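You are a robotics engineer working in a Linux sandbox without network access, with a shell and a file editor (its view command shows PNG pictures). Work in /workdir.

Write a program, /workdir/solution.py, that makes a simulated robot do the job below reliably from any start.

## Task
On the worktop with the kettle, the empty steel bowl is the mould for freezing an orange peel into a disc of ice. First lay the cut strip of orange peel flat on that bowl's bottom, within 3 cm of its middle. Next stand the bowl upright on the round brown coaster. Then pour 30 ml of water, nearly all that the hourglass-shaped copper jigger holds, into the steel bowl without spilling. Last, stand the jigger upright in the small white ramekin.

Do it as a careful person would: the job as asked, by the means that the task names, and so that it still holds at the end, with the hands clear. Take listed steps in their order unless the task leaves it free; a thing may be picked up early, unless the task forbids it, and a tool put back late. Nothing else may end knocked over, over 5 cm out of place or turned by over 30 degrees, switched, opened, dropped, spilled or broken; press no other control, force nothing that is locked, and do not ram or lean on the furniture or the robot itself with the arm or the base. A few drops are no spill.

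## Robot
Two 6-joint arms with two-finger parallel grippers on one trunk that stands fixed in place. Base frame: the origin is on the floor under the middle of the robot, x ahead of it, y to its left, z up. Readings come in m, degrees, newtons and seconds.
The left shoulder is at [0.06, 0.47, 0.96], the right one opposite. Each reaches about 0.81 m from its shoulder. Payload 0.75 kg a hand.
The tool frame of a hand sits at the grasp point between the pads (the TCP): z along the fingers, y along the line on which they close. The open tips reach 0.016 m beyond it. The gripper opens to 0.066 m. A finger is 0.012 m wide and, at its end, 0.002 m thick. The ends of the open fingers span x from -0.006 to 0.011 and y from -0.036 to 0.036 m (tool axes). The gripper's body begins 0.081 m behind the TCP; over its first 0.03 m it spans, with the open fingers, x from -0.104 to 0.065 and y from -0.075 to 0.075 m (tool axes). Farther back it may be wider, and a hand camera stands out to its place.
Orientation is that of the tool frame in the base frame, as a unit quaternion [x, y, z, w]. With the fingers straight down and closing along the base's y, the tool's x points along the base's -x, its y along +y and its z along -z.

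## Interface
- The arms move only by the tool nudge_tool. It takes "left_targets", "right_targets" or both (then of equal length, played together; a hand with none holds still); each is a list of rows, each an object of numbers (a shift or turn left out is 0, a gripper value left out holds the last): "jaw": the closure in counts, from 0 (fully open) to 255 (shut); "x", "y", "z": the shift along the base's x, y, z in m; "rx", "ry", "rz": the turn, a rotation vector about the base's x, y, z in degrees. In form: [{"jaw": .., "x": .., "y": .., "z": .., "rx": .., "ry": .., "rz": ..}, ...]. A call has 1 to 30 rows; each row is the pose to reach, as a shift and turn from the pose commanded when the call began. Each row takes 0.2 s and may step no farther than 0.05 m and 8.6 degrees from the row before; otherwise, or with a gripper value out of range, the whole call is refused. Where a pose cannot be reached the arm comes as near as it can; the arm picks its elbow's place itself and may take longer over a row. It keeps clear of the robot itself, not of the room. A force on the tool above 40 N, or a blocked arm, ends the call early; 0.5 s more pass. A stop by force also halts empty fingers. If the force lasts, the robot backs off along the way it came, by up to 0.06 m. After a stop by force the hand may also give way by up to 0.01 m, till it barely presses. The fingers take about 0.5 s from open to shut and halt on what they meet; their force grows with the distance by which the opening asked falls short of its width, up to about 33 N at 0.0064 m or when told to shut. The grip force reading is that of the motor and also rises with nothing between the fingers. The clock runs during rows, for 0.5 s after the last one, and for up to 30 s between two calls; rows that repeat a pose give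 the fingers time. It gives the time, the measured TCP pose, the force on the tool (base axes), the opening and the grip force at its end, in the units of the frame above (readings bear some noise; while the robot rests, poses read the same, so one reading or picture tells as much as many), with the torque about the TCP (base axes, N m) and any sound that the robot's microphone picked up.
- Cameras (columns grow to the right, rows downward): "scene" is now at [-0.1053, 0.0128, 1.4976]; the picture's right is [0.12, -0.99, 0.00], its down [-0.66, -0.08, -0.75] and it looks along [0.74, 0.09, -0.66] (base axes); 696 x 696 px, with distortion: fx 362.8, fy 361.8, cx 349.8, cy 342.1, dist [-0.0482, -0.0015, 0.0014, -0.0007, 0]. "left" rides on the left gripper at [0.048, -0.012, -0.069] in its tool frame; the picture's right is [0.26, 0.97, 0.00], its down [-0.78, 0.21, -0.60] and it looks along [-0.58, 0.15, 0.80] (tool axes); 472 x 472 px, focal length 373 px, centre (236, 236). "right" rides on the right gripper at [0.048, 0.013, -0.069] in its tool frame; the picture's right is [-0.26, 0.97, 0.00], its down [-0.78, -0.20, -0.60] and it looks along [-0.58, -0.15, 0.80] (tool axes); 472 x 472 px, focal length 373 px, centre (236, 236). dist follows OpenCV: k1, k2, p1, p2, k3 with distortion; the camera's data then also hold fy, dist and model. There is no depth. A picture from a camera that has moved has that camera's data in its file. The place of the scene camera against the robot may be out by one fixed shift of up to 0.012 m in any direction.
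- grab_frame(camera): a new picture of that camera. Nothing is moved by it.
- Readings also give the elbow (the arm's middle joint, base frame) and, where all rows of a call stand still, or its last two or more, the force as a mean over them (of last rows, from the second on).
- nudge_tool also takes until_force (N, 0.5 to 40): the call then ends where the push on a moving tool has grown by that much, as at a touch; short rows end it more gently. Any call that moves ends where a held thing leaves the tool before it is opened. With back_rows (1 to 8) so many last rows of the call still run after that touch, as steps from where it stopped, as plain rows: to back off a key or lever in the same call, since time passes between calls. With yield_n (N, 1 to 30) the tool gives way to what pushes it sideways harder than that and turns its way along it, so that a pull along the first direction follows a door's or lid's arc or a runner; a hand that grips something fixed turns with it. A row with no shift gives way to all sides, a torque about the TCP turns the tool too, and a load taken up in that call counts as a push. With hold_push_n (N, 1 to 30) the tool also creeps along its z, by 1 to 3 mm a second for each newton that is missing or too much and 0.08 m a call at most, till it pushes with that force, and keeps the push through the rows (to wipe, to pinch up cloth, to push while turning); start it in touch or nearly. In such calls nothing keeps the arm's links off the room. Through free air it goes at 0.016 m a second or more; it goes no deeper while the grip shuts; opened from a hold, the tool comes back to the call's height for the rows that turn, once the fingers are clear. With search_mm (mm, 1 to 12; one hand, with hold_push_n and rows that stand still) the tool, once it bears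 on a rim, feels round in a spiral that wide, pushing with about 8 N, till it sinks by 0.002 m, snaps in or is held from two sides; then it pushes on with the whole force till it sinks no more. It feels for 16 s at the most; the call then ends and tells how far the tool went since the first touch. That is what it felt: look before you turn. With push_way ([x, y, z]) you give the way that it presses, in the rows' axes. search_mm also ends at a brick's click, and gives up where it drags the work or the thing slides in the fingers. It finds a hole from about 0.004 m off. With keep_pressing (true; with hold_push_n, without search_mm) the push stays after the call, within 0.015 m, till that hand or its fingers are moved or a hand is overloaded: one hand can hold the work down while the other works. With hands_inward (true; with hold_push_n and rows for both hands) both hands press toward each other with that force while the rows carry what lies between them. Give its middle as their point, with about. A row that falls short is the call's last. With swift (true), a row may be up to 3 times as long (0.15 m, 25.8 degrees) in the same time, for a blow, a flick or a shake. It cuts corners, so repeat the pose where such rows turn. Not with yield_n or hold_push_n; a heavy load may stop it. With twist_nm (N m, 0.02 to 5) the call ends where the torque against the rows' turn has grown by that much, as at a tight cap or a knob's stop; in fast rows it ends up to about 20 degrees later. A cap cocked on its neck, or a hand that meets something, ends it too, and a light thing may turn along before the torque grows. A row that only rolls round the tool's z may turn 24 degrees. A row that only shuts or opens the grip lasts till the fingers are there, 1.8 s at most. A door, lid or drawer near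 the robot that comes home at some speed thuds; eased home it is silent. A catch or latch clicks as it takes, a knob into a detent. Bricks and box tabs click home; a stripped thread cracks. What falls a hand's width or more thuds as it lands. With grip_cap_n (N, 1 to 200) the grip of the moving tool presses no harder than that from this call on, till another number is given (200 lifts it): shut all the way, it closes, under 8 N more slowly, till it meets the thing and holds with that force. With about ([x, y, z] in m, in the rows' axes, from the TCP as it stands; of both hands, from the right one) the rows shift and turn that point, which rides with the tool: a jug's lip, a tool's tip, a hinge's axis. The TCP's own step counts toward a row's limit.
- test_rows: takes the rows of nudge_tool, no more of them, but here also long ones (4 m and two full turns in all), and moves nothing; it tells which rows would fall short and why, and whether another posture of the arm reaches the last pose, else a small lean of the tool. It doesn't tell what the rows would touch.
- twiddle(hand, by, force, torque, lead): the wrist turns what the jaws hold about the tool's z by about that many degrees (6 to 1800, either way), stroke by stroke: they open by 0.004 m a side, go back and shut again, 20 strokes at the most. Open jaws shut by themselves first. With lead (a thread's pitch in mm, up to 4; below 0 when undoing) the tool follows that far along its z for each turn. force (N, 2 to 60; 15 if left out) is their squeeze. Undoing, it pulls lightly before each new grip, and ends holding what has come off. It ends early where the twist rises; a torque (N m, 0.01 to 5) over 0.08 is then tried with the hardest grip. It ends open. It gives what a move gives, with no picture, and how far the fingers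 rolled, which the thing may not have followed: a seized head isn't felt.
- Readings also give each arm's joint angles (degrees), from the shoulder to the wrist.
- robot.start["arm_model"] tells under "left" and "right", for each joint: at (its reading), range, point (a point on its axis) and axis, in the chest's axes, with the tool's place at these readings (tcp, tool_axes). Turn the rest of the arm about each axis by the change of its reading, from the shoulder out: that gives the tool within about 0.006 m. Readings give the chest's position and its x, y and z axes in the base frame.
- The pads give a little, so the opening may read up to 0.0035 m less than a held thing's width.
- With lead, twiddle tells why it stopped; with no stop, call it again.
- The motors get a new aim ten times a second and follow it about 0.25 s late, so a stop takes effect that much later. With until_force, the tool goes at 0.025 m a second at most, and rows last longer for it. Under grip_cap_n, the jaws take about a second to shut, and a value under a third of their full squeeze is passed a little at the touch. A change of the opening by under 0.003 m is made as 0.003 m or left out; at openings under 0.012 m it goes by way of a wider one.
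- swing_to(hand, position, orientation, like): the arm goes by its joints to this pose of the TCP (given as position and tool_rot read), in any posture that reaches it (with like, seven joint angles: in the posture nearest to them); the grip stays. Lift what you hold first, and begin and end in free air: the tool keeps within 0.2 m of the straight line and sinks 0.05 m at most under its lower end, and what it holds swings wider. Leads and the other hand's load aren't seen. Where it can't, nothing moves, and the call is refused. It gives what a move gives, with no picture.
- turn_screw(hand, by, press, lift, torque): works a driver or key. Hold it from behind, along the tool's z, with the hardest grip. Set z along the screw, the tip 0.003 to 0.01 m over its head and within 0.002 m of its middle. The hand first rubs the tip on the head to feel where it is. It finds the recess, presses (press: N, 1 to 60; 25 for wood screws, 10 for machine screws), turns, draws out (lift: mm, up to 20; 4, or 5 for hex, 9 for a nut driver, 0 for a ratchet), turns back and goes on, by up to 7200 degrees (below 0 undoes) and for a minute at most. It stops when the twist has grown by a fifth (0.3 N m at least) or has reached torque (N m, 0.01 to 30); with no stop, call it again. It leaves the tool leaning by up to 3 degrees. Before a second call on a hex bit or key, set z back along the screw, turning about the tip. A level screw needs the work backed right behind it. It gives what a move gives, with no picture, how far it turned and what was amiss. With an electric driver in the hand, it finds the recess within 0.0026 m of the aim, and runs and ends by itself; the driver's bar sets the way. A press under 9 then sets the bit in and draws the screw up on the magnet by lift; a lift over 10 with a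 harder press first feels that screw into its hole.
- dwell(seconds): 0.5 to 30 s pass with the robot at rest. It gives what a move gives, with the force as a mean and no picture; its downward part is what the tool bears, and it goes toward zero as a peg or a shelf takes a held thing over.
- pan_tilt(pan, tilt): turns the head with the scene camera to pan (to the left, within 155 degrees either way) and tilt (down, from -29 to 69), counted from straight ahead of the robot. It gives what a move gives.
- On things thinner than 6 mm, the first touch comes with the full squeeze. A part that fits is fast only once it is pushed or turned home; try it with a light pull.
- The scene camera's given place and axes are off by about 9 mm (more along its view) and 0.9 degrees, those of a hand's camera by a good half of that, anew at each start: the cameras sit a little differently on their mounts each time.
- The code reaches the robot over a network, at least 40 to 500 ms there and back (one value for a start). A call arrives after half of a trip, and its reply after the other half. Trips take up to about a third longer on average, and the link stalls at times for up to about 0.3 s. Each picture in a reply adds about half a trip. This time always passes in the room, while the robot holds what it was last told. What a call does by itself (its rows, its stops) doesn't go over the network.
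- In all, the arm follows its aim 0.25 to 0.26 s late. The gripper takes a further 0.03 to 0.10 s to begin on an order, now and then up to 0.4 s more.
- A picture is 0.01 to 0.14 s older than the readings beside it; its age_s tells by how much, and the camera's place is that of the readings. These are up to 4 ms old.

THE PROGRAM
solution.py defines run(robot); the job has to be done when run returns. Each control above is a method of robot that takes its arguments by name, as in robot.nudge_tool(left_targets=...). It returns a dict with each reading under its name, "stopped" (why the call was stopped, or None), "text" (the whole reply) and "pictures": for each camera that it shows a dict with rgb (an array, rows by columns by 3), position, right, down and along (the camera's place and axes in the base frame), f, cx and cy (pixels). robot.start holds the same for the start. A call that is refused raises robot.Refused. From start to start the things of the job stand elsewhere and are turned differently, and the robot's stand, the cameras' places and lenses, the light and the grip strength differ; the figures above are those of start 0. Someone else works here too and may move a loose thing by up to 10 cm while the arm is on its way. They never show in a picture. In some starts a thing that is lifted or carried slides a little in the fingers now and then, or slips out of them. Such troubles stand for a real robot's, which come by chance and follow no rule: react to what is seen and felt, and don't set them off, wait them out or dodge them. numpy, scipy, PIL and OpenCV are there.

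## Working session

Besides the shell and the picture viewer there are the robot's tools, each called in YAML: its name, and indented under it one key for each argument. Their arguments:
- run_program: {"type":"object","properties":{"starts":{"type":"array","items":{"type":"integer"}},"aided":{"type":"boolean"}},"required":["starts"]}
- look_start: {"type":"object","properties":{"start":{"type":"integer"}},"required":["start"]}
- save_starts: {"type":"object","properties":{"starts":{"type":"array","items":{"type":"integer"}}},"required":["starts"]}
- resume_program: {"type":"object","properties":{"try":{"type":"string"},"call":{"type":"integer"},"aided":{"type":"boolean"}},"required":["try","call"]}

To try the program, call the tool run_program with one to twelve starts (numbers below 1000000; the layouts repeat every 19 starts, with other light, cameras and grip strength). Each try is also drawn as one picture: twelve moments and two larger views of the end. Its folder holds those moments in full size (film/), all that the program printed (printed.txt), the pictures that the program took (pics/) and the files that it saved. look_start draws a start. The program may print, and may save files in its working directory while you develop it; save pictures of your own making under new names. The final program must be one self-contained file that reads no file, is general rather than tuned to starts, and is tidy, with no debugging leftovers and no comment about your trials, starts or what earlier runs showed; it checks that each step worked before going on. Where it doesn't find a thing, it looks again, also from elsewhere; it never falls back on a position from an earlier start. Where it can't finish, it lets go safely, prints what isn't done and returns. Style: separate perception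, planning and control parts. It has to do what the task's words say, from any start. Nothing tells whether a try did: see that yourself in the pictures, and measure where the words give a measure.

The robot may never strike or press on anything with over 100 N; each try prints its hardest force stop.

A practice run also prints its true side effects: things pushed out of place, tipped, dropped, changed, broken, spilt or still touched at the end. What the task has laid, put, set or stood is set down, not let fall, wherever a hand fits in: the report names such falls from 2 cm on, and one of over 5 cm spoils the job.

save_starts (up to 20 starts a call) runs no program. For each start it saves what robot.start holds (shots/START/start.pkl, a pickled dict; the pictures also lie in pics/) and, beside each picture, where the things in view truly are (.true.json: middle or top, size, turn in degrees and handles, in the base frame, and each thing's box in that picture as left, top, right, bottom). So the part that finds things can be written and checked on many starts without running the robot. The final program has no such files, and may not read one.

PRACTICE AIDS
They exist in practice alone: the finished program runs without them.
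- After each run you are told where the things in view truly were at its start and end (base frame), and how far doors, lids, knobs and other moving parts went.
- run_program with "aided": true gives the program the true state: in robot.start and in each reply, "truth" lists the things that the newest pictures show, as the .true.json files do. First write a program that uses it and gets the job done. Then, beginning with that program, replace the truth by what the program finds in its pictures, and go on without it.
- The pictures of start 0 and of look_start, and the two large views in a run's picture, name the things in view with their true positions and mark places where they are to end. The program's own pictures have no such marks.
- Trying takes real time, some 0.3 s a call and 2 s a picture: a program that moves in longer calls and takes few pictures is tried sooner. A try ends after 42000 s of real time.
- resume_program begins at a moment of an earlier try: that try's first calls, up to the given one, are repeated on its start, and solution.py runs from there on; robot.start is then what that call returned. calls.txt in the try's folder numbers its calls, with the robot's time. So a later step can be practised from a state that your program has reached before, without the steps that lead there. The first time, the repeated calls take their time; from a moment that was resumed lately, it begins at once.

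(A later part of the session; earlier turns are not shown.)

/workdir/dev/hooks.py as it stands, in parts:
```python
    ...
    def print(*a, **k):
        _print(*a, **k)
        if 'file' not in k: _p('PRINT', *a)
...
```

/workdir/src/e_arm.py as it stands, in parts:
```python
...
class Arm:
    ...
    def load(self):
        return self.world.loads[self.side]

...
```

View /workdir/pics/v.png

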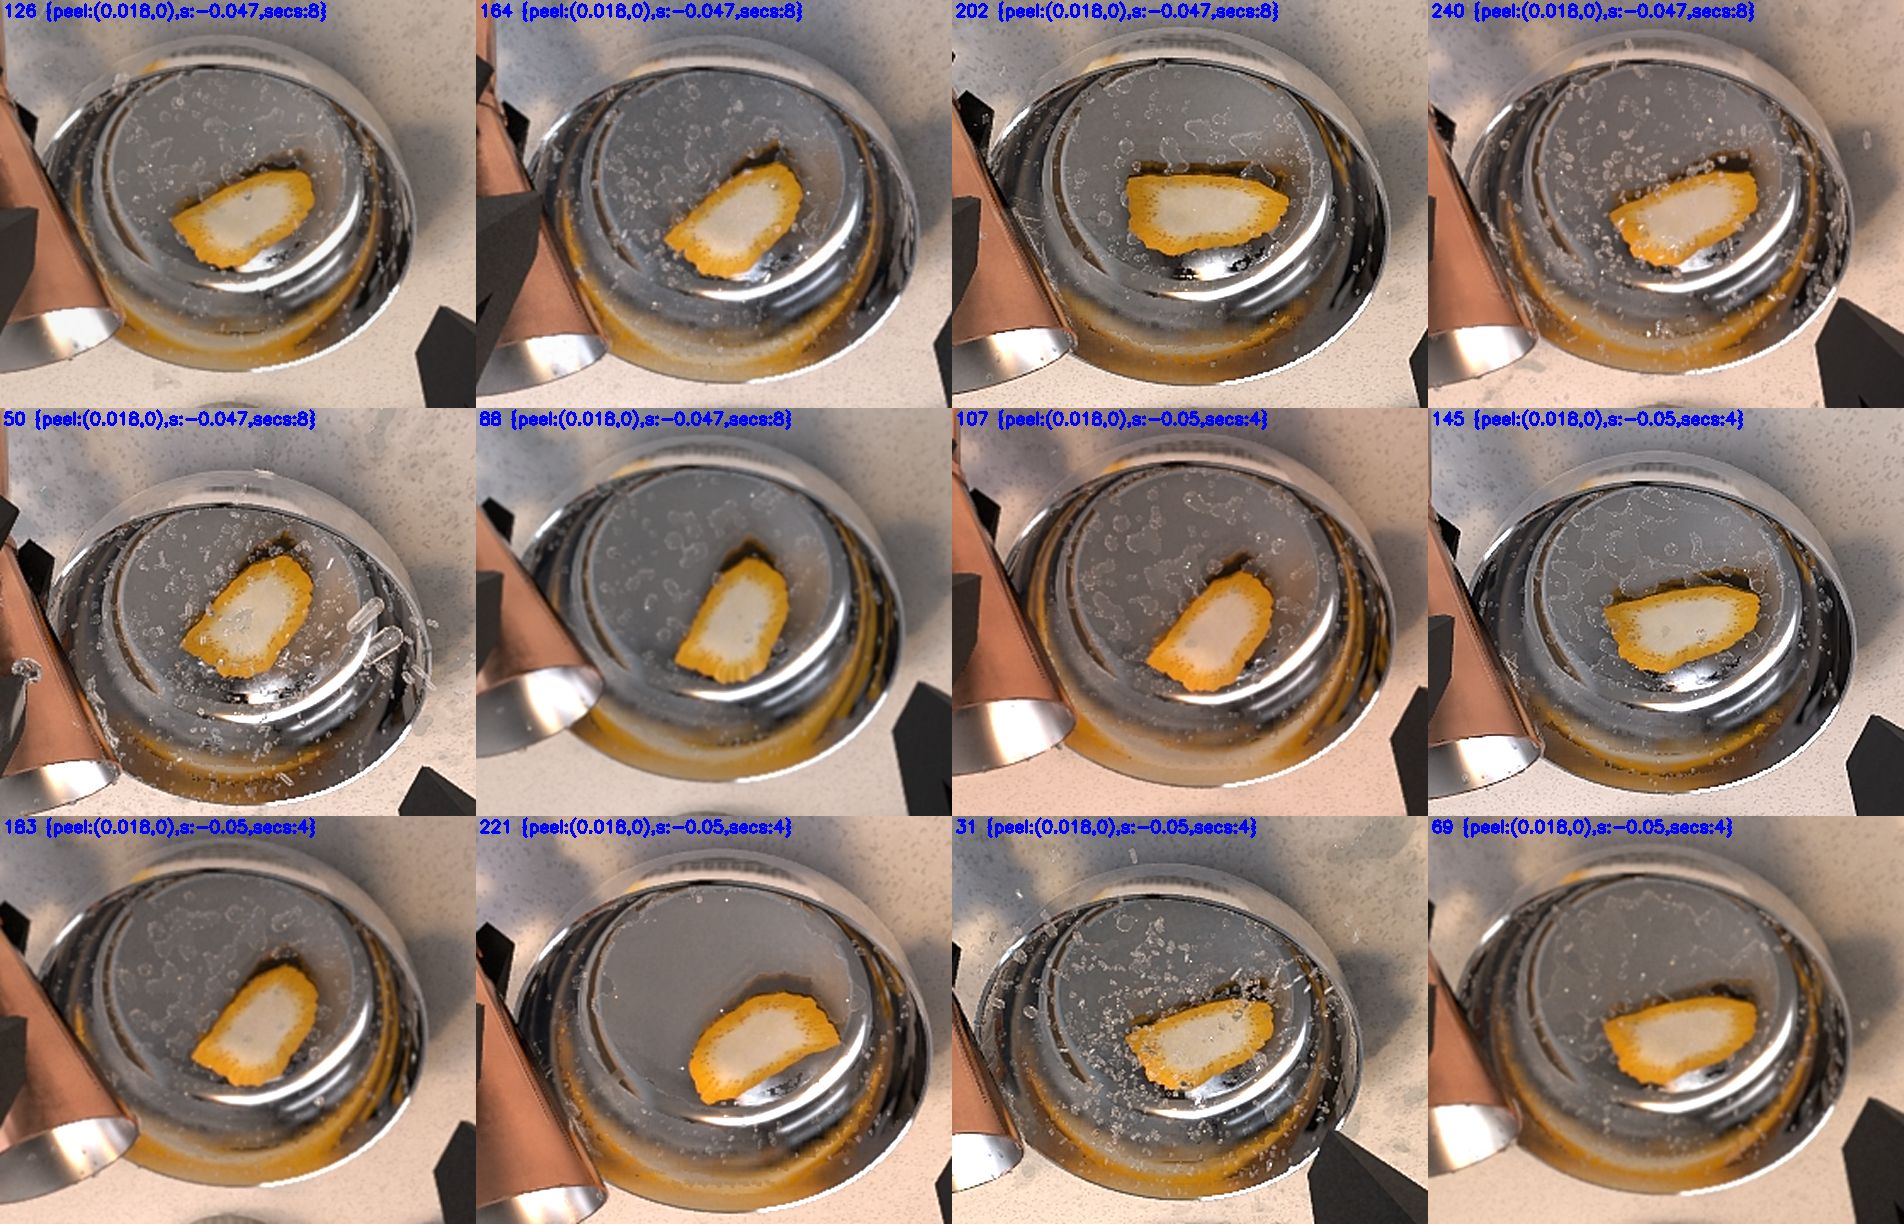

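```bash
cd /workdir; wc -l src/*; cat src/f_job.py
```

```text
  193 src/a_head.py
  395 src/b_see.py
  332 src/c_world.py
  342 src/d_plan.py
  176 src/e_arm.py
  465 src/f_job.py
 1903 total
# ======================================================================================================
# The job
# ======================================================================================================

POUR = 30.0             # ml
CLINGING = 6.5          # ml that stay in a briefly tilted jigger beyond what its shape holds
FILLS = POUR / np.array([1, 0.82, 0.7])     # ml of which POUR is "nearly all": the least, the likeliest, the most
PEEL_BENDS = 0.8, 0.72  # the peel is held by its own spring, bent to this share of its width: at first, at last
LIGHT_GRIP = 7          # N
GENTLY = 0.0032         # m a row by which the fingers let go
POUR_PACE = 0.014       # m a row: the jigger empties in about four seconds
ATTEMPTS = 8


def need(plan, what):
    if plan is None:
        raise Trouble("there is no reachable and clear pose to " + what)
    return plan.poses


def pouring_tilt(water):
    """Tilt at which a jigger that holds so many ml gives POUR."""
    return tilt_to_keep(max(water - POUR - CLINGING, 0.1)) + np.clip(POUR + CLINGING - water - 1, 0, 3)


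class Job:
    def __init__(self, robot):
        self.link, self.world = Link(robot), World()
        self.eyes = Eyes(self.link, self.world)
        self.arms = {side: Arm(self.link, self.world, side) for side in SHOULDERS}
        self.taken_at, self.peel_picks = {}, 0
        self.jigger_arm, self.water, self.poured = None, None, False

    # ---- looking ----

    def sees(self, camera, name):
        return name in self.eyes.look(camera, name)[1]

    def turn_head(self, pan, tilt):
        if np.abs(np.subtract(self.link.readings["head pan, tilt"], (pan, tilt))).max() > 1:
            self.link.call("pan_tilt", pan=pan, tilt=tilt)
            self.world.head_moved()

    def free_arms(self):
        return [arm for arm in self.arms.values() if not arm.load]

    def rest(self, *arms):
        for arm in arms:
            if arm.load:
                arm.travel(need(arm.planner.aside(arm.load, arm.joints), "hold the %s aside" % arm.load.name)[0])
            else:
                arm.travel(arm.planner.rest())

    def look_from(self, arm, point, distance, pitch, *wanted):
        """Points a hand's camera at a place and looks; returns the View and the names of the things seen."""
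        arm.set_jaws(OPEN)
        plan = arm.planner.view_of(point, distance, pitch, self.eyes.mounts[arm.side], arm.joints)
        if plan:
            arm.travel(plan.poses[0])
        return self.eyes.look(arm.side, *wanted)

    def find(self, name):
        """Looks for a thing from ever more places until it is seen."""
        if self.sees("scene", name):
            return
        self.rest(*self.arms.values())
        if self.sees("scene", name):
            return
        spots = [at_height((0.48, y), TOP) for y in (0.1, -0.15, 0.33, -0.33)]
        spots[:0] = [self.world.foot(thing) for thing in (name, "bowl")[:1 + (name == "peel")]
                     if thing in self.world.known]
        for spot in spots:
            arm = min(self.free_arms(), key=lambda free: gap(SHOULDERS[free.side], spot))
            found = name in self.look_from(arm, spot, 0.3, 85, name)[1]
            self.rest(arm)
            if found:
                return
            self.world.known.discard(name)
            if self.sees("scene", name):
                return
        for pan in (25, -25):
            self.turn_head(pan, 42)
            found = self.sees("scene", name)
            self.turn_head(0, 45)
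            if found:
                return
        raise Trouble("the %s is not to be seen" % name)

    def survey(self):
        """Clears the view, finds all things, and lets each hand's camera learn how its arm really stands."""
        self.turn_head(0, 45)
        self.eyes.look("scene", "jigger")
        for arm in self.arms.values():
            self.eyes.look(arm.side)
            self.rest(arm)
        self.world.known.clear()
        self.eyes.view("scene").spot_fixtures()
        self.eyes.look("scene", *THINGS)
        for name in THINGS:
            if name not in self.world.known:
                self.find(name)

    def get_bearings(self, arm, *names):
        """A look from afar with the wall's tiles in view, which tells the errors of the joints."""
        middle = np.mean([self.world.foot(name) for name in names], axis=0)
        self.look_from(arm, middle + UP * 0.06, 0.36, 62, *names)

    def close_in(self, arm, name, plan, what, go=None):
        """Goes to the first pose of a plan and looks again, until the thing is where the plan has it."""
        go = go or arm.travel
        for _ in range(5):
            if name not in self.world.known:
                self.find(name)
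            go(need(plan(), what)[0])
            if not any([self.sees("scene", name), self.sees(arm.side, name)]):
                before = self.world.foot(name)
                self.find(name)
                if gap(before, self.world.foot(name)) > 0.01:
                    continue
                arm.travel(need(plan(), what)[0])
            poses = need(plan(), what)
            distance, angle = arm.pose.apart(poses[0])
            if distance < 0.02 and angle < 12:
                return poses
        raise Trouble("the %s does not stay in its place" % name)

    def shift_of(self, name, *cameras):
        """Looks at a thing once more, just before a hand gets to it; returns by how much its place has changed."""
        before = self.world.foot(name)
        for camera in cameras:
            self.eyes.look(camera, name)
        shift = self.world.foot(name) - before
        if np.linalg.norm(shift) > 0.012:
            raise Trouble("the %s has been moved" % name)
        return shift

    # ---- taking and letting go ----

    def holds(self, arm, name):
        if name == "peel":
            return self.eyes.peel_between_fingers(arm.side)
        least, most = HELD_WIDTHS[name]
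        return least < arm.width < most

    def take(self, arm, name, rise):
        """Lifts what the closed fingers hold, and checks that it comes along."""
        if not self.holds(arm, name):
            raise Trouble("the fingers missed the " + name)
        hold = hold_for(arm.pose, self.world.foot(name))
        if name != "bowl":
            hold = hold.shifted([0, -(hold.p + hold.R[:, 2] * JIGGER_GRIP * (name == "jigger"))[1], 0])
        self.world.loads[arm.side], self.taken_at[arm.side] = Load(name, hold), arm.pose
        self.world.known.discard(name)
        self.world.arm_moved(arm.side, 15)
        lifted = arm.pose.shifted(UP * rise)
        try:
            arm.glide(lifted, 0.004)
        except Halted:      # the robot takes a peel that bends for a lost one
            self.check_hold(arm)
            arm.glide(lifted, 0.004)
        self.check_hold(arm)

    def check_hold(self, arm):
        if not self.holds(arm, arm.load.name):
            raise Trouble("the %s has slipped from the fingers" % arm.load.name)

    def forget_load(self, arm):
        self.world.put(arm.load.name, (arm.pose @ arm.load.pose).p, 0.02)
        self.world.loads[arm.side] = None

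    def let_go(self, arm, back):
        """Opens the fingers, and draws them back along their length."""
        name = arm.load.name
        self.forget_load(arm)
        if name == "jigger":
            arm.set_jaws(0.048, step=0.0055)
            raised = arm.pose.shifted(UP * 0.012)
            arm.sweep([raised, arm.planner.drawn_back(raised, back)], CALM)
        else:
            arm.set_jaws(PEEL_OPENING if name == "peel" else 0.025, step=GENTLY)
            arm.glide(arm.planner.drawn_back(arm.pose, back), 0.008, 0.6 * CALM)

    def recover(self):
        """Brings each hand clear of the things after a step went wrong."""
        for arm in self.arms.values():
            if arm.load and not self.holds(arm, arm.load.name):
                self.forget_load(arm)
            pose = arm.pose
            if arm.load:
                arm.glide(pose.shifted(UP * np.clip(TOP + 0.06 - (pose @ arm.load.pose).p[2], 0, 0.04)), 0.006)
            elif pose.p[2] < TOP + 0.09:
                arm.set_jaws(max(arm.width + 0.012, 0.046), step=GENTLY)
                arm.glide(pose.shifted(UP * 0.01), 0.004)
                arm.glide(arm.planner.drawn_back(arm.pose, 0.065), 0.008)

    def put_back(self, arm):
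        """Sets what the hand holds down where it was taken from."""
        spot = self.taken_at[arm.side]
        arm.travel(spot.shifted(UP * 0.03))
        arm.lower(spot, 0.008)
        self.let_go(arm, 0.07)

    def empty_hands(self, but):
        for arm in self.arms.values():
            if arm.load and arm.load.name != but:
                self.put_back(arm)

    # ---- the peel ----

    def peel_lies_right(self, within=0.02):
        return {"peel", "bowl"} <= self.world.known and gap(self.world.foot("peel"), self.world.foot("bowl")) < within

    def pick_peel(self, arm):
        arm.set_jaws(PEEL_OPENING)
        over, grasp = self.close_in(arm, "peel", lambda: arm.planner.peel_pick(arm.joints), "take the peel")
        arm.glide(over.towards(grasp, 0.3), 0.004)
        grasp = grasp.shifted(self.shift_of("peel", arm.side))
        arm.glide(grasp.shifted(UP * 0.012), 0.0025)
        if arm.lower(grasp, 0.01):
            self.note_touch(arm, grasp.p[2])
        self.peel_picks += 1
        arm.set_jaws(np.interp(self.peel_picks, (2, 4), PEEL_BENDS) * self.world.peel_width, LIGHT_GRIP)
        self.take(arm, "peel", 0.025)

    def note_touch(self, arm, z):
        """Tells the World that the TCP is at height z, unless that is far from what it holds."""
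        read, keys = joints_for(arm.side, self.link.pose(arm.side)), [arm.side + " joints", arm.side + " slop"]

        def misses(state):
            return (tool_pose(arm.side, read + self.world.joint_errors(arm.side, state)).p[2:] - z) / 0.002

        if self.world.surprise(keys, misses) < 3:
            self.world.correct(keys, misses)

    def set_peel_down(self, arm):
        over, lay = self.close_in(arm, "bowl", lambda: arm.planner.peel_lay(arm.load, arm.joints), "lay the peel")
        self.check_hold(arm)
        arm.glide(over, 0.004)
        arm.glide(lay.shifted(UP * 0.014), 0.003)
        lay = lay.shifted(self.shift_of("bowl", "scene"))
        if arm.lower(lay.shifted(UP * 0.004), 0.0):
            arm.glide(arm.pose.shifted(UP * 0.002), 0.003)
        self.let_go(arm, 0.075)

    def slide_peel(self, arm):
        """Draws a peel that lies off the middle of the bowl there, under the fingertips."""
        arm.set_jaws(OPEN)
        _, touch, middle = self.close_in(arm, "peel", lambda: arm.planner.peel_slide(arm.joints), "slide the peel")
        arm.set_jaws(SLIDE_OPENING)
        arm.glide(touch.shifted(UP * 0.014), 0.003)
        arm.lower(touch, 0.008)
        arm.follow(arm.planner.straight(arm.joints, Pose(at_height(middle.p, touch.p[2] - 0.003), middle.R)), SLOW, 3)
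        for name in ("bowl", "peel"):
            self.world.put(name, self.world.foot("bowl"), 0.015)
        arm.glide(middle.shifted(UP * 0.07), 0.008)

    def lay_peel(self):
        arm = self.arms["left"]
        if not arm.load:
            if self.taken_at:
                self.find("peel")
            if self.peel_lies_right():
                return
        if not arm.load and self.peel_lies_right(SHAPES["bowl"].radius):
            self.slide_peel(arm)
        else:
            if not arm.load:
                self.get_bearings(arm, "peel", "bowl", "coaster")
                self.pick_peel(arm)
            self.set_peel_down(arm)
        if not (self.sees(arm.side, "peel")
                or "peel" in self.look_from(arm, self.world.foot("bowl"), 0.22, 88, "peel", "bowl")[1]):
            self.find("peel")
        if not self.peel_lies_right():
            raise Trouble("the peel does not lie in the middle of the bowl")

    # ---- the bowl ----

    def bowl_stands_right(self, within=0.014):
        return ({"bowl", "coaster"} <= self.world.known
                and gap(self.world.foot("bowl"), self.world.foot("coaster")) < within)

    def pick_bowl(self, arm):
        arm.set_jaws(BOWL_OPENING)
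        over, grasp = self.close_in(arm, "bowl", lambda: arm.planner.bowl_pick(arm.joints), "take the bowl")
        arm.glide(over.towards(grasp, 0.35), 0.003)
        grasp = grasp.shifted(self.shift_of("bowl", arm.side))
        arm.glide(grasp)
        arm.set_jaws(0, LIGHT_GRIP)
        arm.set_jaws(0)
        self.world.known.discard("peel")
        self.take(arm, "bowl", 0.03)

    def stand_bowl(self):
        arm = self.arms["left"]
        self.empty_hands(but="bowl")
        if not arm.load:
            self.find("bowl")
            if self.bowl_stands_right():
                return
            self.pick_bowl(arm)
        for _ in range(4):
            self.eyes.look("scene", "coaster")
            over, stand, _ = need(arm.planner.bowl_stand(arm.load, arm.joints), "stand the bowl on the coaster")
            if arm.pose.apart(over)[0] < 0.012:
                break
            arm.travel(over)
            self.check_hold(arm)
        arm.glide(stand.shifted(UP * 0.016), 0.002)
        arm.lower(stand, 0.002)
        self.let_go(arm, 0.055)
        self.eyes.look(arm.side, "bowl")
        self.look_from(arm, self.world.foot("bowl"), 0.26, 88, "bowl", "peel")
        self.rest(arm)
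        if "bowl" not in self.eyes.look("scene", "bowl", "coaster")[1]:
            self.find("bowl")
        if not self.bowl_stands_right():
            raise Trouble("the bowl does not stand on the middle of the coaster")

    # ---- the jigger ----

    def choose_jigger_arm(self, tilt):
        plans = {side: arm.planner.jigger_pick(arm.joints, tilt) for side, arm in self.arms.items()}
        costs = {side: plan.cost + 8 * (side == "left") for side, plan in plans.items() if plan}
        if not costs:
            raise Trouble("neither arm can work the jigger")
        arm = self.arms[min(costs, key=costs.get)]
        self.rest(*(other for other in self.arms.values() if other is not arm))
        return arm

    def measure_water(self, arm):
        """Millilitres in the jigger, from the water's line on its wall."""
        amounts = []
        lowest, highest = water_line(FILLS[0]), water_line(FILLS[-1])
        for pitch, distance in ((88, 0.15), (80, 0.13), (96, 0.14), (72, 0.15), (84, 0.17)):
            mouth = self.world.foot("jigger") + UP * (JIGGER.height - 0.02)
            view, seen = self.look_from(arm, mouth, distance, pitch, "jigger")
            height = "jigger" in seen and water_height(view.picture, view.sightings["jigger"].pose, lowest, highest)
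            amounts += [water_in_jigger(height)] if height else []
            if len(amounts) > 1 and np.diff(sorted(amounts)).min() < 1.5:
                break
        return float(np.median(amounts if len(amounts) > 1 else amounts + [FILLS[1]]))

    def pick_jigger(self, tilt):
        self.find("jigger")
        arm = self.jigger_arm = self.choose_jigger_arm(tilt)
        self.get_bearings(arm, "jigger", "ramekin")
        if tilt and not self.water:
            self.water = self.measure_water(arm)
        arm.set_jaws(JIGGER_OPENING)
        before, near, grasp = self.close_in(arm, "jigger", lambda: arm.planner.jigger_pick(arm.joints, tilt),
                                            "take the jigger")
        arm.glide(before, 0.004)
        arm.glide(near, 0.003)
        grasp = grasp.shifted(self.shift_of("jigger", arm.side))
        arm.glide(grasp)
        arm.glide(grasp.shifted(self.shift_of("jigger", arm.side)))
        arm.set_jaws(0, LIGHT_GRIP)
        arm.set_jaws(0)
        self.take(arm, "jigger", 0.02)
        self.eyes.look(arm.side)

    def tilt_through(self, arm, stations, pace, stride):
        """Carries the jigger through these poses of its own, however it sits in the fingers by now."""
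        tools = [station @ facing(arm.load.pose).inverse() for station in stations]
        arm.follow(np.array([arm.joints] + [joints_for(arm.side, tool) for tool in tools]), pace, stride)
        self.check_hold(arm)
        return tools[-1]

    def pour_water(self):
        if self.poured:
            return
        if not (self.jigger_arm and self.jigger_arm.load):
            if "peel" in self.world.known and not self.peel_lies_right(0.026):
                self.lay_peel()
            self.stand_bowl()
            self.pick_jigger(pouring_tilt(self.water or FILLS[1]))
        arm, tilt = self.jigger_arm, pouring_tilt(self.water)
        poses = self.close_in(arm, "bowl", lambda: arm.planner.pour(arm.load, arm.joints, tilt), "pour")
        if not self.bowl_stands_right(0.022):
            self.put_back(arm)
            raise Trouble("the bowl no longer stands on the coaster")
        course = [pose @ facing(arm.load.pose) for pose in poses]
        dry = 1 + int(np.clip(tilt_to_keep(self.water) - 8, 0, 32) / tilt * (len(course) - 1))
        arm.settle(self.tilt_through(arm, course[:dry], CALM, 6), 0.004)
        try:
            shift = self.shift_of("bowl", arm.side, "scene")
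        except Trouble:
            self.tilt_through(arm, course[:1], CALM, 6)
            raise
        course = [station.shifted(shift) for station in course]
        self.tilt_through(arm, course[dry:], POUR_PACE, 24)
        for _ in range(3):
            if arm.load_tilt > tilt - 2:
                break
            self.tilt_through(arm, course[-1:], SLOW, 24)
        self.link.call("dwell", seconds=0.5)
        self.poured = arm.load_tilt > tilt - 4
        self.tilt_through(arm, [station.shifted(UP * 0.035) for station in course[-3:3:-1]] + course[:1], QUICK, 24)
        if not self.poured:
            raise Trouble("the jigger was not tilted far enough")

    def jigger_stands_right(self):
        return ({"jigger", "ramekin"} <= self.world.known
                and gap(self.world.foot("jigger"), self.world.foot("ramekin")) < 0.033)

    def stand_jigger(self):
        if not (self.jigger_arm and self.jigger_arm.load):
            self.find("jigger")
            if self.jigger_stands_right():
                return
            self.pick_jigger(None)
        arm = self.jigger_arm
        over, stand, _ = self.close_in(arm, "ramekin", lambda: arm.planner.jigger_stand(arm.load, arm.joints),
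                                       "stand the jigger in the ramekin", arm.dash)
        self.check_hold(arm)
        arm.sweep([over.shifted(UP * -0.01), stand.shifted(UP * 0.015)], CALM)
        arm.settle(stand.shifted(UP * 0.015), 0.006)
        arm.sweep([stand], SLOW)
        if arm.pose.p[2] > stand.p[2] + 0.01:
            raise Trouble("the jigger has not gone down to the ramekin's floor")
        self.let_go(arm, 0.075)
        seen = self.sees(arm.side, "jigger")
        arm.sweep([arm.pose.shifted(UP * 0.07)], QUICK)
        if not seen:
            self.find("jigger")
        if not self.jigger_stands_right():
            raise Trouble("the jigger does not stand in the ramekin")

    # ---- the whole ----

    def attempt(self, *steps):
        """Does these steps, with a few tries; returns None, or else why the last try failed."""
        reasons = []
        for _ in range(ATTEMPTS):
            try:
                if reasons:
                    self.recover()
                if len(reasons) > 1 and reasons[-1] == reasons[-2]:     # a new hold may do better
                    self.empty_hands(but=None)
                for step in steps:
                    step()
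                return None
            except Trouble as trouble:
                reasons.append(str(trouble))
                print("Trouble:", trouble)
        return reasons[-1]

    def run(self):
        steps = [("find the things", self.survey),
                 ("lay the peel in the bowl", self.lay_peel),
                 ("stand the bowl on the coaster", self.stand_bowl),
                 ("pour the water", self.pour_water),
                 ("stand the jigger in the ramekin", self.stand_jigger)]
        for number, (_, step) in enumerate(steps):
            reason = self.attempt(step)
            if reason:
                self.attempt(self.recover, lambda: self.empty_hands(but=None), lambda: self.rest(*self.free_arms()))
                print("Not done: %s (%s)." % (", ".join(task for task, _ in steps[number:]), reason))
                return
        print("Done.")


def run(robot):
    Job(robot).run()
```

```bash
cd /workdir; cat > dev/v12.py <<'E'
import sys, pickle, glob, cv2, numpy as np
fs=sum([sorted(glob.glob('/workdir/runs/%s'%r)) for r in sys.argv[1:]],[])
def yel(im):
    f=im.astype(np.float32); return cv2.GaussianBlur((f[...,0]-f[...,2])/(f.sum(2)+30),(0,0),1.0)
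for f in fs:
    if not glob.glob(f+'/shots.pkl'): continue
    S=pickle.load(open(f+'/shots.pkl','rb')); v=open(f+'/printed.txt').readline()[8:-1].replace("'",'').replace(' ','')
    a=yel(S[1][1]); m=(a>0.25).astype(np.uint8); m[:60]=0; m[200:]=0; m[:,:190]=0; m[:,330:]=0
    n,l,st,c=cv2.connectedComponentsWithStats(m)
    if n<2: continue
    k=1+st[1:,4].argmax(); mask=cv2.dilate((l==k).astype(np.uint8),np.ones((7,7),np.uint8)); out=[]
    for t,im in [S[0]]+S[2:]:
        W=np.eye(2,3,dtype=np.float32)
        try: _,W=cv2.findTransformECC(a,yel(im),W,cv2.MOTION_EUCLIDEAN,(3,60,1e-6),mask,1)
        except Exception as e: out.append('fail'); continue
        d=(W@np.r_[c[k],1]-c[k])*0.8
        out.append('t%+.1f (%5.2f %5.2f mm %5.2f deg)'%(t,*d,np.degrees(np.arctan2(W[1,0],W[0,0]))))
    print(f[-12:],v[:40].ljust(40),' '.join(out))
E
python3 dev/v12.py '040*' '041*' '044*'; ls runs | sed 's/_.*//' | uniq -c | tail -8
```

```text
040_start107 {s:0.03}                                 t-13.3 (-0.21 -0.09 mm -0.54 deg) t+0.0 (-0.37  0.45 mm -0.13 deg) t+2.8 ( 0.07  0.39 mm -0.25 deg)
040_start126 {}                                       t-13.1 (-0.23 -0.13 mm  0.11 deg) t+0.0 (-0.01  1.02 mm  0.52 deg) t+2.8 ( 0.01  1.16 mm -0.71 deg)
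040_start145 {peel:None}                              t-11.5 (-0.24  0.25 mm -0.23 deg) t+0.0 ( 0.13 -0.02 mm  0.24 deg) t+2.4 ( 0.20  0.02 mm  0.43 deg)
040_start164 {secs:1.4,hold:3}                        t-9.0 (-0.02  0.23 mm -0.58 deg) t+0.0 ( 0.29  1.00 mm  0.44 deg) t+2.5 ( 0.12  0.31 mm -0.12 deg)
040_start183 {s:-0.057}                               t-12.3 (-0.12  0.26 mm  0.05 deg) t+0.0 (-0.03  0.68 mm  0.68 deg) t+2.6 ( 0.08  0.70 mm -0.38 deg)
040_start202 {s:-0.06,secs:1.4,hold:3}                t-9.7 (-0.16  0.08 mm  0.06 deg) t+0.0 ( 0.08  0.75 mm  0.44 deg) t+2.7 ( 0.14  0.82 mm  0.35 deg)
040_start221 {s:0.03}                                 t-11.2 (-0.05 -0.07 mm  0.18 deg) t+0.0 (-0.24  0.42 mm -0.07 deg) t+2.1 ( 0.08  0.60 mm -0.61 deg)
040_start240 {}                                       t-12.1 (-0.04  0.11 mm  0.29 deg) t+0.0 ( 0.03  0.30 mm -0.35 deg) t+2.3 ( 0.13  0.29 mm  0.41 deg)
/040_start31 {peel:None}                              fail fail fail
/040_start50 {secs:1.4,hold:3}                        t-8.6 (-0.07  0.09 mm  0.09 deg) t+0.0 ( 0.08  0.25 mm  1.78 deg) t+2.3 ( 0.55  0.46 mm  2.53 deg)
/040_start69 {s:-0.057}                               t-13.4 (-0.32 -0.01 mm  0.38 deg) t+0.0 ( 0.33  1.10 mm  1.11 deg) t+2.5 ( 0.48  1.27 mm  0.06 deg)
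/040_start88 {s:-0.06,secs:1.4,hold:3}                t-8.9 (-0.20  0.21 mm  0.13 deg) t+0.0 (-0.29  0.66 mm -0.92 deg) t+2.5 (-0.17  0.71 mm  0.64 deg)
041_start278 {secs:1.4,hold:3}                        t-8.8 (-0.10  0.06 mm  0.17 deg) t+0.0 (-0.41  0.82 mm -1.58 deg) t+2.5 (-0.07  0.62 mm  0.94 deg)
041_start297 {s:-0.057}                               t-12.9 (-0.16  0.13 mm  0.21 deg) t+0.0 ( 0.09  0.62 mm  1.31 deg) t+2.6 ( 0.31  0.93 mm  0.31 deg)
041_start316 {s:-0.06,secs:1.4,hold:3}                t-9.2 (-0.11  0.21 mm  0.04 deg) t+0.0 ( 0.00  0.72 mm  0.90 deg) t+2.3 ( 0.17  0.53 mm -2.24 deg)
041_start335 {s:0.03}                                 t-11.3 ( 0.32  0.08 mm  0.41 deg) t+0.0 (-1.47  0.00 mm  1.14 deg) t+2.2 (-1.14 -0.77 mm -1.97 deg)
041_start354 {}                                       t-13.8 ( 0.04 -0.07 mm  0.26 deg) t+0.0 (-0.11  0.81 mm -1.90 deg) t+2.5 ( 0.02  1.04 mm  0.36 deg)
041_start430 {secs:1.4,hold:3}                        t-9.3 ( 0.12 -0.53 mm -0.46 deg) t+0.0 (-0.11  0.84 mm  0.42 deg) t+2.6 ( 0.21  0.70 mm  1.01 deg)
041_start449 {s:-0.057}                               t-12.8 (-0.22  0.08 mm  0.09 deg) t+0.0 ( 0.08  0.75 mm -0.73 deg) t+2.4 (-0.06  0.76 mm -1.61 deg)
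041_start468 {s:-0.06,secs:1.4,hold:3}                t-8.1 (-0.18  0.32 mm -0.11 deg) t+0.0 ( 0.03  0.40 mm  0.78 deg) t+2.1 (-0.12  0.66 mm -0.61 deg)
041_start487 {s:0.03}                                 t-12.4 (-0.10  0.24 mm  0.15 deg) t+0.0 ( 0.02  0.20 mm -0.26 deg) t+2.3 ( 0.50  0.35 mm -0.18 deg)
041_start506 {}                                       t-12.0 (-0.05  0.16 mm -0.16 deg) t+0.0 (-0.11  0.28 mm  0.43 deg) t+2.1 (-0.10  0.38 mm  0.38 deg)
044_start107 {peel:(0.018,0),s:-0.05,secs:4}          t-14.4 (-0.13  0.12 mm -0.08 deg) t+0.0 ( 0.41  0.64 mm  0.66 deg) t+2.8 ( 0.38  0.43 mm  1.02 deg)
044_start126 {peel:(0.018,0),s:-0.047,secs:8}         t-18.2 ( 0.23  0.79 mm  0.23 deg) t+0.0 (-0.28 -0.68 mm  0.82 deg) t+2.7 (-0.36 -0.84 mm -1.45 deg)
044_start145 {peel:(0.018,0),s:-0.05,secs:4}          t-12.4 (-0.18  0.23 mm -0.16 deg) t+0.0 ( 0.33  0.38 mm  0.52 deg) t+2.3 ( 0.37  0.24 mm -0.90 deg)
044_start164 {peel:(0.018,0),s:-0.047,secs:8}         t-17.0 (-0.05  0.12 mm -0.29 deg) t+0.0 ( 0.15  0.48 mm -3.43 deg) t+2.5 ( 0.06  0.55 mm -4.04 deg)
044_start183 {peel:(0.018,0),s:-0.05,secs:4}          t-13.4 ( 0.09  0.73 mm  0.10 deg) t+0.0 (-0.08 -0.62 mm  0.95 deg) t+2.6 (-0.25 -0.45 mm  0.12 deg)
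044_start202 {peel:(0.018,0),s:-0.047,secs:8}         t-17.9 (-0.19 -0.24 mm -0.01 deg) t+0.0 ( 0.46  0.83 mm  1.21 deg) t+2.7 ( 0.40  0.90 mm -0.34 deg)
044_start221 {peel:(0.018,0),s:-0.05,secs:4}          t-11.8 (-0.04  0.22 mm  0.03 deg) t+0.0 ( 0.14  0.64 mm  0.13 deg) t+2.1 ( 0.14  0.74 mm  0.93 deg)
044_start240 {peel:(0.018,0),s:-0.047,secs:8}         t-16.7 (-0.22  0.04 mm  0.13 deg) t+0.0 ( 0.38  0.91 mm  0.48 deg) t+2.4 ( 0.46  0.86 mm -0.74 deg)
/044_start31 {peel:(0.018,0),s:-0.05,secs:4}          t-14.6 (-0.04  0.03 mm -0.13 deg) t+0.0 (-0.10  0.71 mm  1.84 deg) t+2.9 (-0.13  0.75 mm -0.01 deg)
/044_start50 {peel:(0.018,0),s:-0.047,secs:8}         t-16.7 (-0.26  0.14 mm -0.01 deg) t+0.0 ( 0.78  0.79 mm  2.26 deg) t+2.3 ( 0.48  1.14 mm  1.23 deg)
/044_start69 {peel:(0.018,0),s:-0.05,secs:4}          t-14.4 (-0.20  0.07 mm -0.04 deg) t+0.0 ( 0.34  0.86 mm  0.58 deg) t+2.6 ( 0.32  0.82 mm  0.92 deg)
/044_start88 {peel:(0.018,0),s:-0.047,secs:8}         t-17.0 (-0.05  0.05 mm -0.24 deg) t+0.0 ( 0.08  0.66 mm -0.08 deg) t+2.4 (-0.02  0.67 mm -1.02 deg)
     12 036
      1 037
     12 038
     12 040
     12 041
      1 042
      1 043
     12 044
```

```bash
cd /workdir; cat src/a_head.py src/e_arm.py
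```

```text
"""Peel into the steel bowl, bowl onto the coaster, 30 ml from the jigger into the bowl, jigger into the ramekin.

The left hand moves the peel and the bowl; the jigger is worked by the hand that reaches it better.
Lengths are in m, angles in degrees and positions in the base frame, unless a docstring says otherwise.

Parts:  geometry -> perception (Picture, Shape, World, View, Eyes) -> planning (Planner)
        -> control (Link, Arm) -> the job (Job).
"""
import itertools
from collections import namedtuple

import cv2
import numpy as np
from scipy.ndimage import gaussian_filter1d, map_coordinates, maximum_filter
from scipy.optimize import least_squares
from scipy.spatial.transform import Rotation

TOP = 0.91              # height of the worktop
UP = np.array([0.0, 0.0, 1.0])
OPEN = 0.066            # widest opening of a gripper
TIP = 0.016             # the fingertips reach this far beyond the TCP


class Trouble(Exception):
    """A step cannot be finished."""


class Halted(Trouble):
    """The robot has ended a move early."""


# ======================================================================================================
# Geometry
# ======================================================================================================

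def unit(v):
    v = np.asarray(v, float)
    return v / np.maximum(np.linalg.norm(v, axis=-1, keepdims=True), 1e-12)


def turn(rotvec):
    """Rotation matrix of a rotation vector in degrees."""
    return Rotation.from_rotvec(rotvec, degrees=True).as_matrix()


def rotvec(matrix):
    return Rotation.from_matrix(matrix).as_rotvec(degrees=True)


def heading(v):
    return np.degrees(np.arctan2(v[1], v[0]))


def level(azimuth):
    """Level unit vector with that heading."""
    return np.array([np.cos(np.radians(azimuth)), np.sin(np.radians(azimuth)), 0.0])


def at_height(point, z):
    return np.array([point[0], point[1], z])


def gap(a, b):
    """Level distance of two points."""
    return float(np.hypot(a[0] - b[0], a[1] - b[1]))


def angle_between(a, b):
    return float(np.degrees(np.arccos(np.clip(unit(a) @ unit(b), -1, 1))))


def aligning(a, b):
    """The smallest rotation that takes direction a to direction b."""
    return turn(unit(np.cross(a, b)) * angle_between(a, b))


def pointing(azimuth, pitch):
    """Tool axes with the fingers along `azimuth`, `pitch` below level, and closing level."""
    return about_z(azimuth) @ about_y(90 + pitch)


class Pose(namedtuple("Pose", "p R")):
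    """A place p and axes R (as columns)."""

    def __matmul__(self, other):
        return Pose(self.p + self.R @ other.p, self.R @ other.R)

    def inverse(self):
        return Pose(-self.R.T @ self.p, self.R.T)

    def to_outer(self, points):
        return np.asarray(points) @ self.R.T + self.p

    def to_inner(self, points):
        return (np.asarray(points) - self.p) @ self.R

    def shifted(self, by):
        return Pose(self.p + by, self.R)

    def towards(self, other, part):
        return Pose(self.p + (other.p - self.p) * part, turn(rotvec(other.R @ self.R.T) * part) @ self.R)

    def apart(self, other):
        """Distance and angle to another pose."""
        return np.linalg.norm(other.p - self.p), np.linalg.norm(rotvec(other.R @ self.R.T))


def standing(foot):
    return Pose(np.asarray(foot, float), np.eye(3))


# ======================================================================================================
# The robot's build
# ======================================================================================================

SHOULDERS = {"left": np.array([0.06, 0.47, 0.96]), "right": np.array([0.06, -0.47, 0.96])}
UPPER_ARM, FOREARM, HAND, ELBOW_SET = 0.3059, 0.3, 0.1997, 11.27
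JOINT_RANGE = np.array([[-170, 170], [-100, 66], [28, 172], [-168, 168], [13, 123], [-170, 170]])


def about_y(angle):
    c, s = np.cos(np.radians(angle)), np.sin(np.radians(angle))
    return np.array([[c, 0, s], [0, 1, 0], [-s, 0, c]])


def about_z(angle):
    c, s = np.cos(np.radians(angle)), np.sin(np.radians(angle))
    return np.array([[c, -s, 0], [s, c, 0], [0, 0, 1]])


def arm_chain(side, q):
    """Elbow, wrist and tool pose at the six joint angles q."""
    swing = about_z(q[0])
    forearm = swing @ about_y(q[1] + q[2])
    tool = forearm @ about_z(q[3]) @ about_y(q[4]) @ about_z(q[5])
    elbow = SHOULDERS[side] + UPPER_ARM * (swing @ about_y(q[1] + ELBOW_SET))[:, 2]
    wrist = elbow + FOREARM * forearm[:, 2]
    return elbow, wrist, Pose(wrist + HAND * tool[:, 2], tool)


def tool_pose(side, q):
    return arm_chain(side, q)[2]


def joints_for(side, pose):
    """Joint angles with the elbow up; they lie outside JOINT_RANGE if the pose is out of reach."""
    wrist = pose.p - HAND * pose.R[:, 2] - SHOULDERS[side]
    bend = np.arccos(np.clip((wrist @ wrist - UPPER_ARM ** 2 - FOREARM ** 2) / (2 * UPPER_ARM * FOREARM), -1, 1))
    lean = (np.arctan2(np.hypot(*wrist[:2]), wrist[2])
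            - np.arctan2(FOREARM * np.sin(bend), UPPER_ARM + FOREARM * np.cos(bend)))
    swing, lean, bend = heading(wrist), np.degrees(lean), np.degrees(bend)
    rest = (about_z(swing) @ about_y(lean + bend)).T @ pose.R
    roll = heading(rest[:, 2])
    rest = about_z(-roll) @ rest
    return np.array([swing, lean - ELBOW_SET, bend + ELBOW_SET, roll,
                     heading([rest[2, 2], rest[0, 2]]), heading([rest[1, 1], rest[1, 0]])])


def joint_room(q):
    """Least angle by which the joints stay inside their range."""
    return float(np.minimum(q - JOINT_RANGE[:, 0], JOINT_RANGE[:, 1] - q).min())


def box_points(*ranges):
    return np.array(list(itertools.product(*(np.linspace(a, b, int((b - a) / 0.025) + 2) for a, b in ranges))))


GRIPPER_PARTS = [box_points((-0.03, 0.03), (-0.075, 0.075), (-0.111, -0.081)),      # rail
                 box_points((0.03, 0.068), (-0.033, 0.033), (-0.111, -0.062)),      # camera
                 box_points((-0.104, -0.03), (-0.03, 0.03), (-0.125, -0.081)),      # bracket
                 box_points((-0.04, 0.04), (-0.04, 0.04), (-0.21, -0.111))]         # motor


def finger_corners(width, side):
    """Corners of one finger in the tool frame: four at its tip, then four at its root."""
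    inner = side * width / 2
    tip = [(x, inner + side * t, TIP) for x in (0.0075, -0.002) for t in (0, 0.002)]
    root = [(0.0205, inner, -0.05), (0.0205, inner + side * 0.0305, -0.05),
            (-0.0164, inner, -0.05), (-0.0164, inner + side * 0.0305, -0.05)]
    return np.array(tip + root)


def finger_points(width):
    fingers = [finger_corners(width, side) for side in (-1, 1)]
    return np.vstack([c[:4] + (c[4:] - c[:4]) * part for c in fingers for part in np.linspace(0, 1.25, 8)])


def link_points(start, end):
    """Points that wrap one link of an arm."""
    corners = 0.028 * np.array(list(itertools.product((-1, 1), repeat=3)))
    return (np.linspace(start, end, 7)[:, None] + corners).reshape(-1, 3)


# ======================================================================================================
# Control
# ======================================================================================================

QUICK, BRISK, CALM, SLOW = 0.036, 0.026, 0.018, 0.007       # paces, in m a row
DEAD_BAND = np.array([0.12, 0.7, 0.35, 0.2, 0.3, 0.05])     # by so much a joint's aim must lead it against friction
FINEST = np.array([0.07, 0.07, 0.08, 0.25, 0.2, 0.4])       # no joint is turned back for less than this
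HELD_WIDTHS = {"bowl": (0.0009, 0.015), "jigger": (0.015, 0.042)}


class Link:
    """Calls the robot and keeps its newest readings."""

    def __init__(self, robot):
        self.robot, self.readings = robot, robot.start

    def call(self, control, **arguments):
        try:
            reply = getattr(self.robot, control)(**arguments)
        except self.robot.Refused as refusal:
            raise Trouble("%s was refused: %s" % (control, refusal))
        if "left_position" in reply:
            self.readings = reply
        return reply

    def picture(self, camera):
        return self.call("grab_frame", camera=camera)["pictures"][camera]

    def pose(self, side):
        return Pose(np.array(self.readings[side + "_position"]),
                    Rotation.from_quat(self.readings[side + "_tool_rot"]).as_matrix())

    def width(self, side):
        return self.readings[side + "_width"]


class Arm:
    """Moves one arm so that its true joint angles, as the World knows them, follow a path."""

    def __init__(self, link, world, side):
        self.link, self.world, self.side = link, world, side
        self.planner = Planner(world, side)
        self._start_afresh()

    def _start_afresh(self):
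        self.aim = joints_for(self.side, self.link.pose(self.side))
        self.lead = np.zeros(6)

    @property
    def joints(self):
        return joints_for(self.side, self.link.pose(self.side)) + self.world.joint_errors(self.side)

    @property
    def pose(self):
        return tool_pose(self.side, self.joints)

    @property
    def width(self):
        return self.link.width(self.side)

    @property
    def load(self):
        return self.world.loads[self.side]

    @property
    def load_tilt(self):
        return angle_between((self.pose @ self.load.pose).R[:, 2], UP)

    def _nudge(self, rows, **options):
        before, width = self.joints, self.width
        reply = self.link.call("nudge_tool", **{self.side + "_targets": rows}, **options)
        self.world.arm_moved(self.side, np.abs(self.joints - before).max())
        if self.load and self.load.name == "jigger":        # its cone parts the fingers as it slides down
            slide = np.clip((self.width - width) / JIGGER_TAPER, -0.001, SAG)
            self.world.loads[self.side] = Load("jigger", self.load.pose.shifted(-slide * self.load.pose.R[:, 2]))
        if reply["stopped"] or any("out of reach" in key for key in reply):
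            self._start_afresh()
        if reply["stopped"]:
            raise Halted("the %s arm was stopped: %s" % (self.side, reply["stopped"]))

    def _aim_along(self, aims):
        """Sends joint aims as rows of tool poses."""
        steps = [self.aim]
        for aim in aims:
            distance, angle = tool_pose(self.side, steps[-1]).apart(tool_pose(self.side, aim))
            steps.extend(np.linspace(steps[-1], aim, int(max(distance / 0.044, angle / 7.5)) + 2)[1:])
        for first in range(1, len(steps), 30):
            origin, rows = tool_pose(self.side, self.aim), []
            for self.aim in steps[first:first + 30]:
                pose = tool_pose(self.side, self.aim)
                values = [*(pose.p - origin.p), *rotvec(pose.R @ origin.R.T)]
                rows.append(dict(zip(("x", "y", "z", "rx", "ry", "rz"), map(float, values))))
            self._nudge(rows)

    def _pass_through(self, stations):
        """One row for each of these joint angles, with each joint led against its friction."""
        turning_point, aims = self.joints, []
        offset = self.aim - self.lead - turning_point
        for q in stations:
            moving = np.abs(q - turning_point) > FINEST
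            self.lead = np.where(moving, np.sign(q - turning_point) * DEAD_BAND, self.lead)
            turning_point = np.where(moving, q, turning_point)
            aims.append(q + offset + self.lead)
        self._aim_along(aims)

    def follow(self, path, pace, stride=24):
        """Goes along a path of joint angles, and makes up for the lag after every `stride` rows."""
        poses = [tool_pose(self.side, q) for q in path]
        lengths = [max(distance, angle / 170, np.abs(change).max() / 260) + 1e-9 for (distance, angle), change in
                   zip((a.apart(b) for a, b in zip(poses, poses[1:])), np.diff(path, axis=0))]
        along = np.concatenate([[0], np.cumsum(lengths)])
        time = np.linspace(0, 1, int(along[-1] / pace) + 2)[1:]
        eased = (time - 0.07 * np.sin(2 * np.pi * time)) * along[-1]
        stations = np.column_stack([np.interp(eased, along, column) for column in np.transpose(path)])
        for chunk in np.array_split(stations, -(-len(stations) // stride)):
            self._pass_through(chunk)

    def settle(self, goal, tolerance):
        for _ in range(7):
            distance, angle = self.pose.apart(goal)
            if distance < tolerance and angle < 0.4 + 400 * tolerance:
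                return
            self.follow(self.planner.swept(self.joints, goal), SLOW)
        if self.pose.apart(goal)[0] > 0.008 + tolerance:
            raise Trouble("the %s arm does not get to its place" % self.side)

    def glide(self, goal, tolerance=0.0018, pace=SLOW):
        """A short straight move close to things."""
        path = self.planner.straight(self.joints, goal)
        if joint_room(path[-1]) < -8 or np.abs(np.diff(path, axis=0)).max() > 25:
            raise Trouble("the %s arm cannot reach that far" % self.side)
        self.follow(path, pace, stride=4)
        self.settle(goal, tolerance)

    def travel(self, goal, skip=()):
        """A move of any length round the things that are in the way."""
        for leg in self.planner.route(self.joints, goal, self.width, self.load, skip):
            if np.abs(leg[-1] - self.joints).max() > 0.5:
                self.follow(np.vstack([self.joints, leg[1:]]), CALM if self.load else BRISK, 10)
                self.settle(tool_pose(self.side, leg[-1]), 0.006)

    def sweep(self, poses, pace):
        """Straight moves through these poses, without a stop."""
        path = [self.joints]
        for pose in poses:
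            path.extend(self.planner.straight(path[-1], pose)[1:])
        self.follow(np.array(path), pace)

    def dash(self, goal):
        """Like travel, in one go and less exactly, for a hand that has nothing to spill."""
        self.follow(np.vstack(self.planner.route(self.joints, goal, self.width, self.load)), QUICK)

    def lower(self, goal, beyond):
        """Feels down to `goal`, and up to `beyond` further; tells whether it met something, and then rests on it."""
        step, held_back, free_offset = 0.003, 0.0, self.aim - self.lead - self.joints
        for _ in range(60):
            z = self.pose.p[2]
            if z < goal.p[2] - beyond + 0.001:
                return False
            self._pass_through([joints_for(self.side, Pose(at_height(goal.p, z - step), goal.R))])
            missing = step - (z - self.pose.p[2])
            held_back = max(0.0, held_back + missing - 0.0007)
            if held_back == 0:
                free_offset = self.aim - self.lead - self.joints
            if held_back > np.interp(z - goal.p[2], (0.005, 0.015), (0.0035, 0.02)):     # joints stick at times
                break
        self.lead = np.zeros(6)
        self._aim_along([self.joints + free_offset])
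        return True

    def set_jaws(self, width, force=200, step=OPEN):
        steps = max(1, int(abs(width - self.width) / step))
        jaws = np.clip(255 * (1 - np.linspace(self.width, width, steps + 1)[1:] / OPEN), 0, 255)
        self._nudge([{"jaw": float(jaw)} for jaw in (*jaws, jaws[-1], jaws[-1])], grip_cap_n=force)
```

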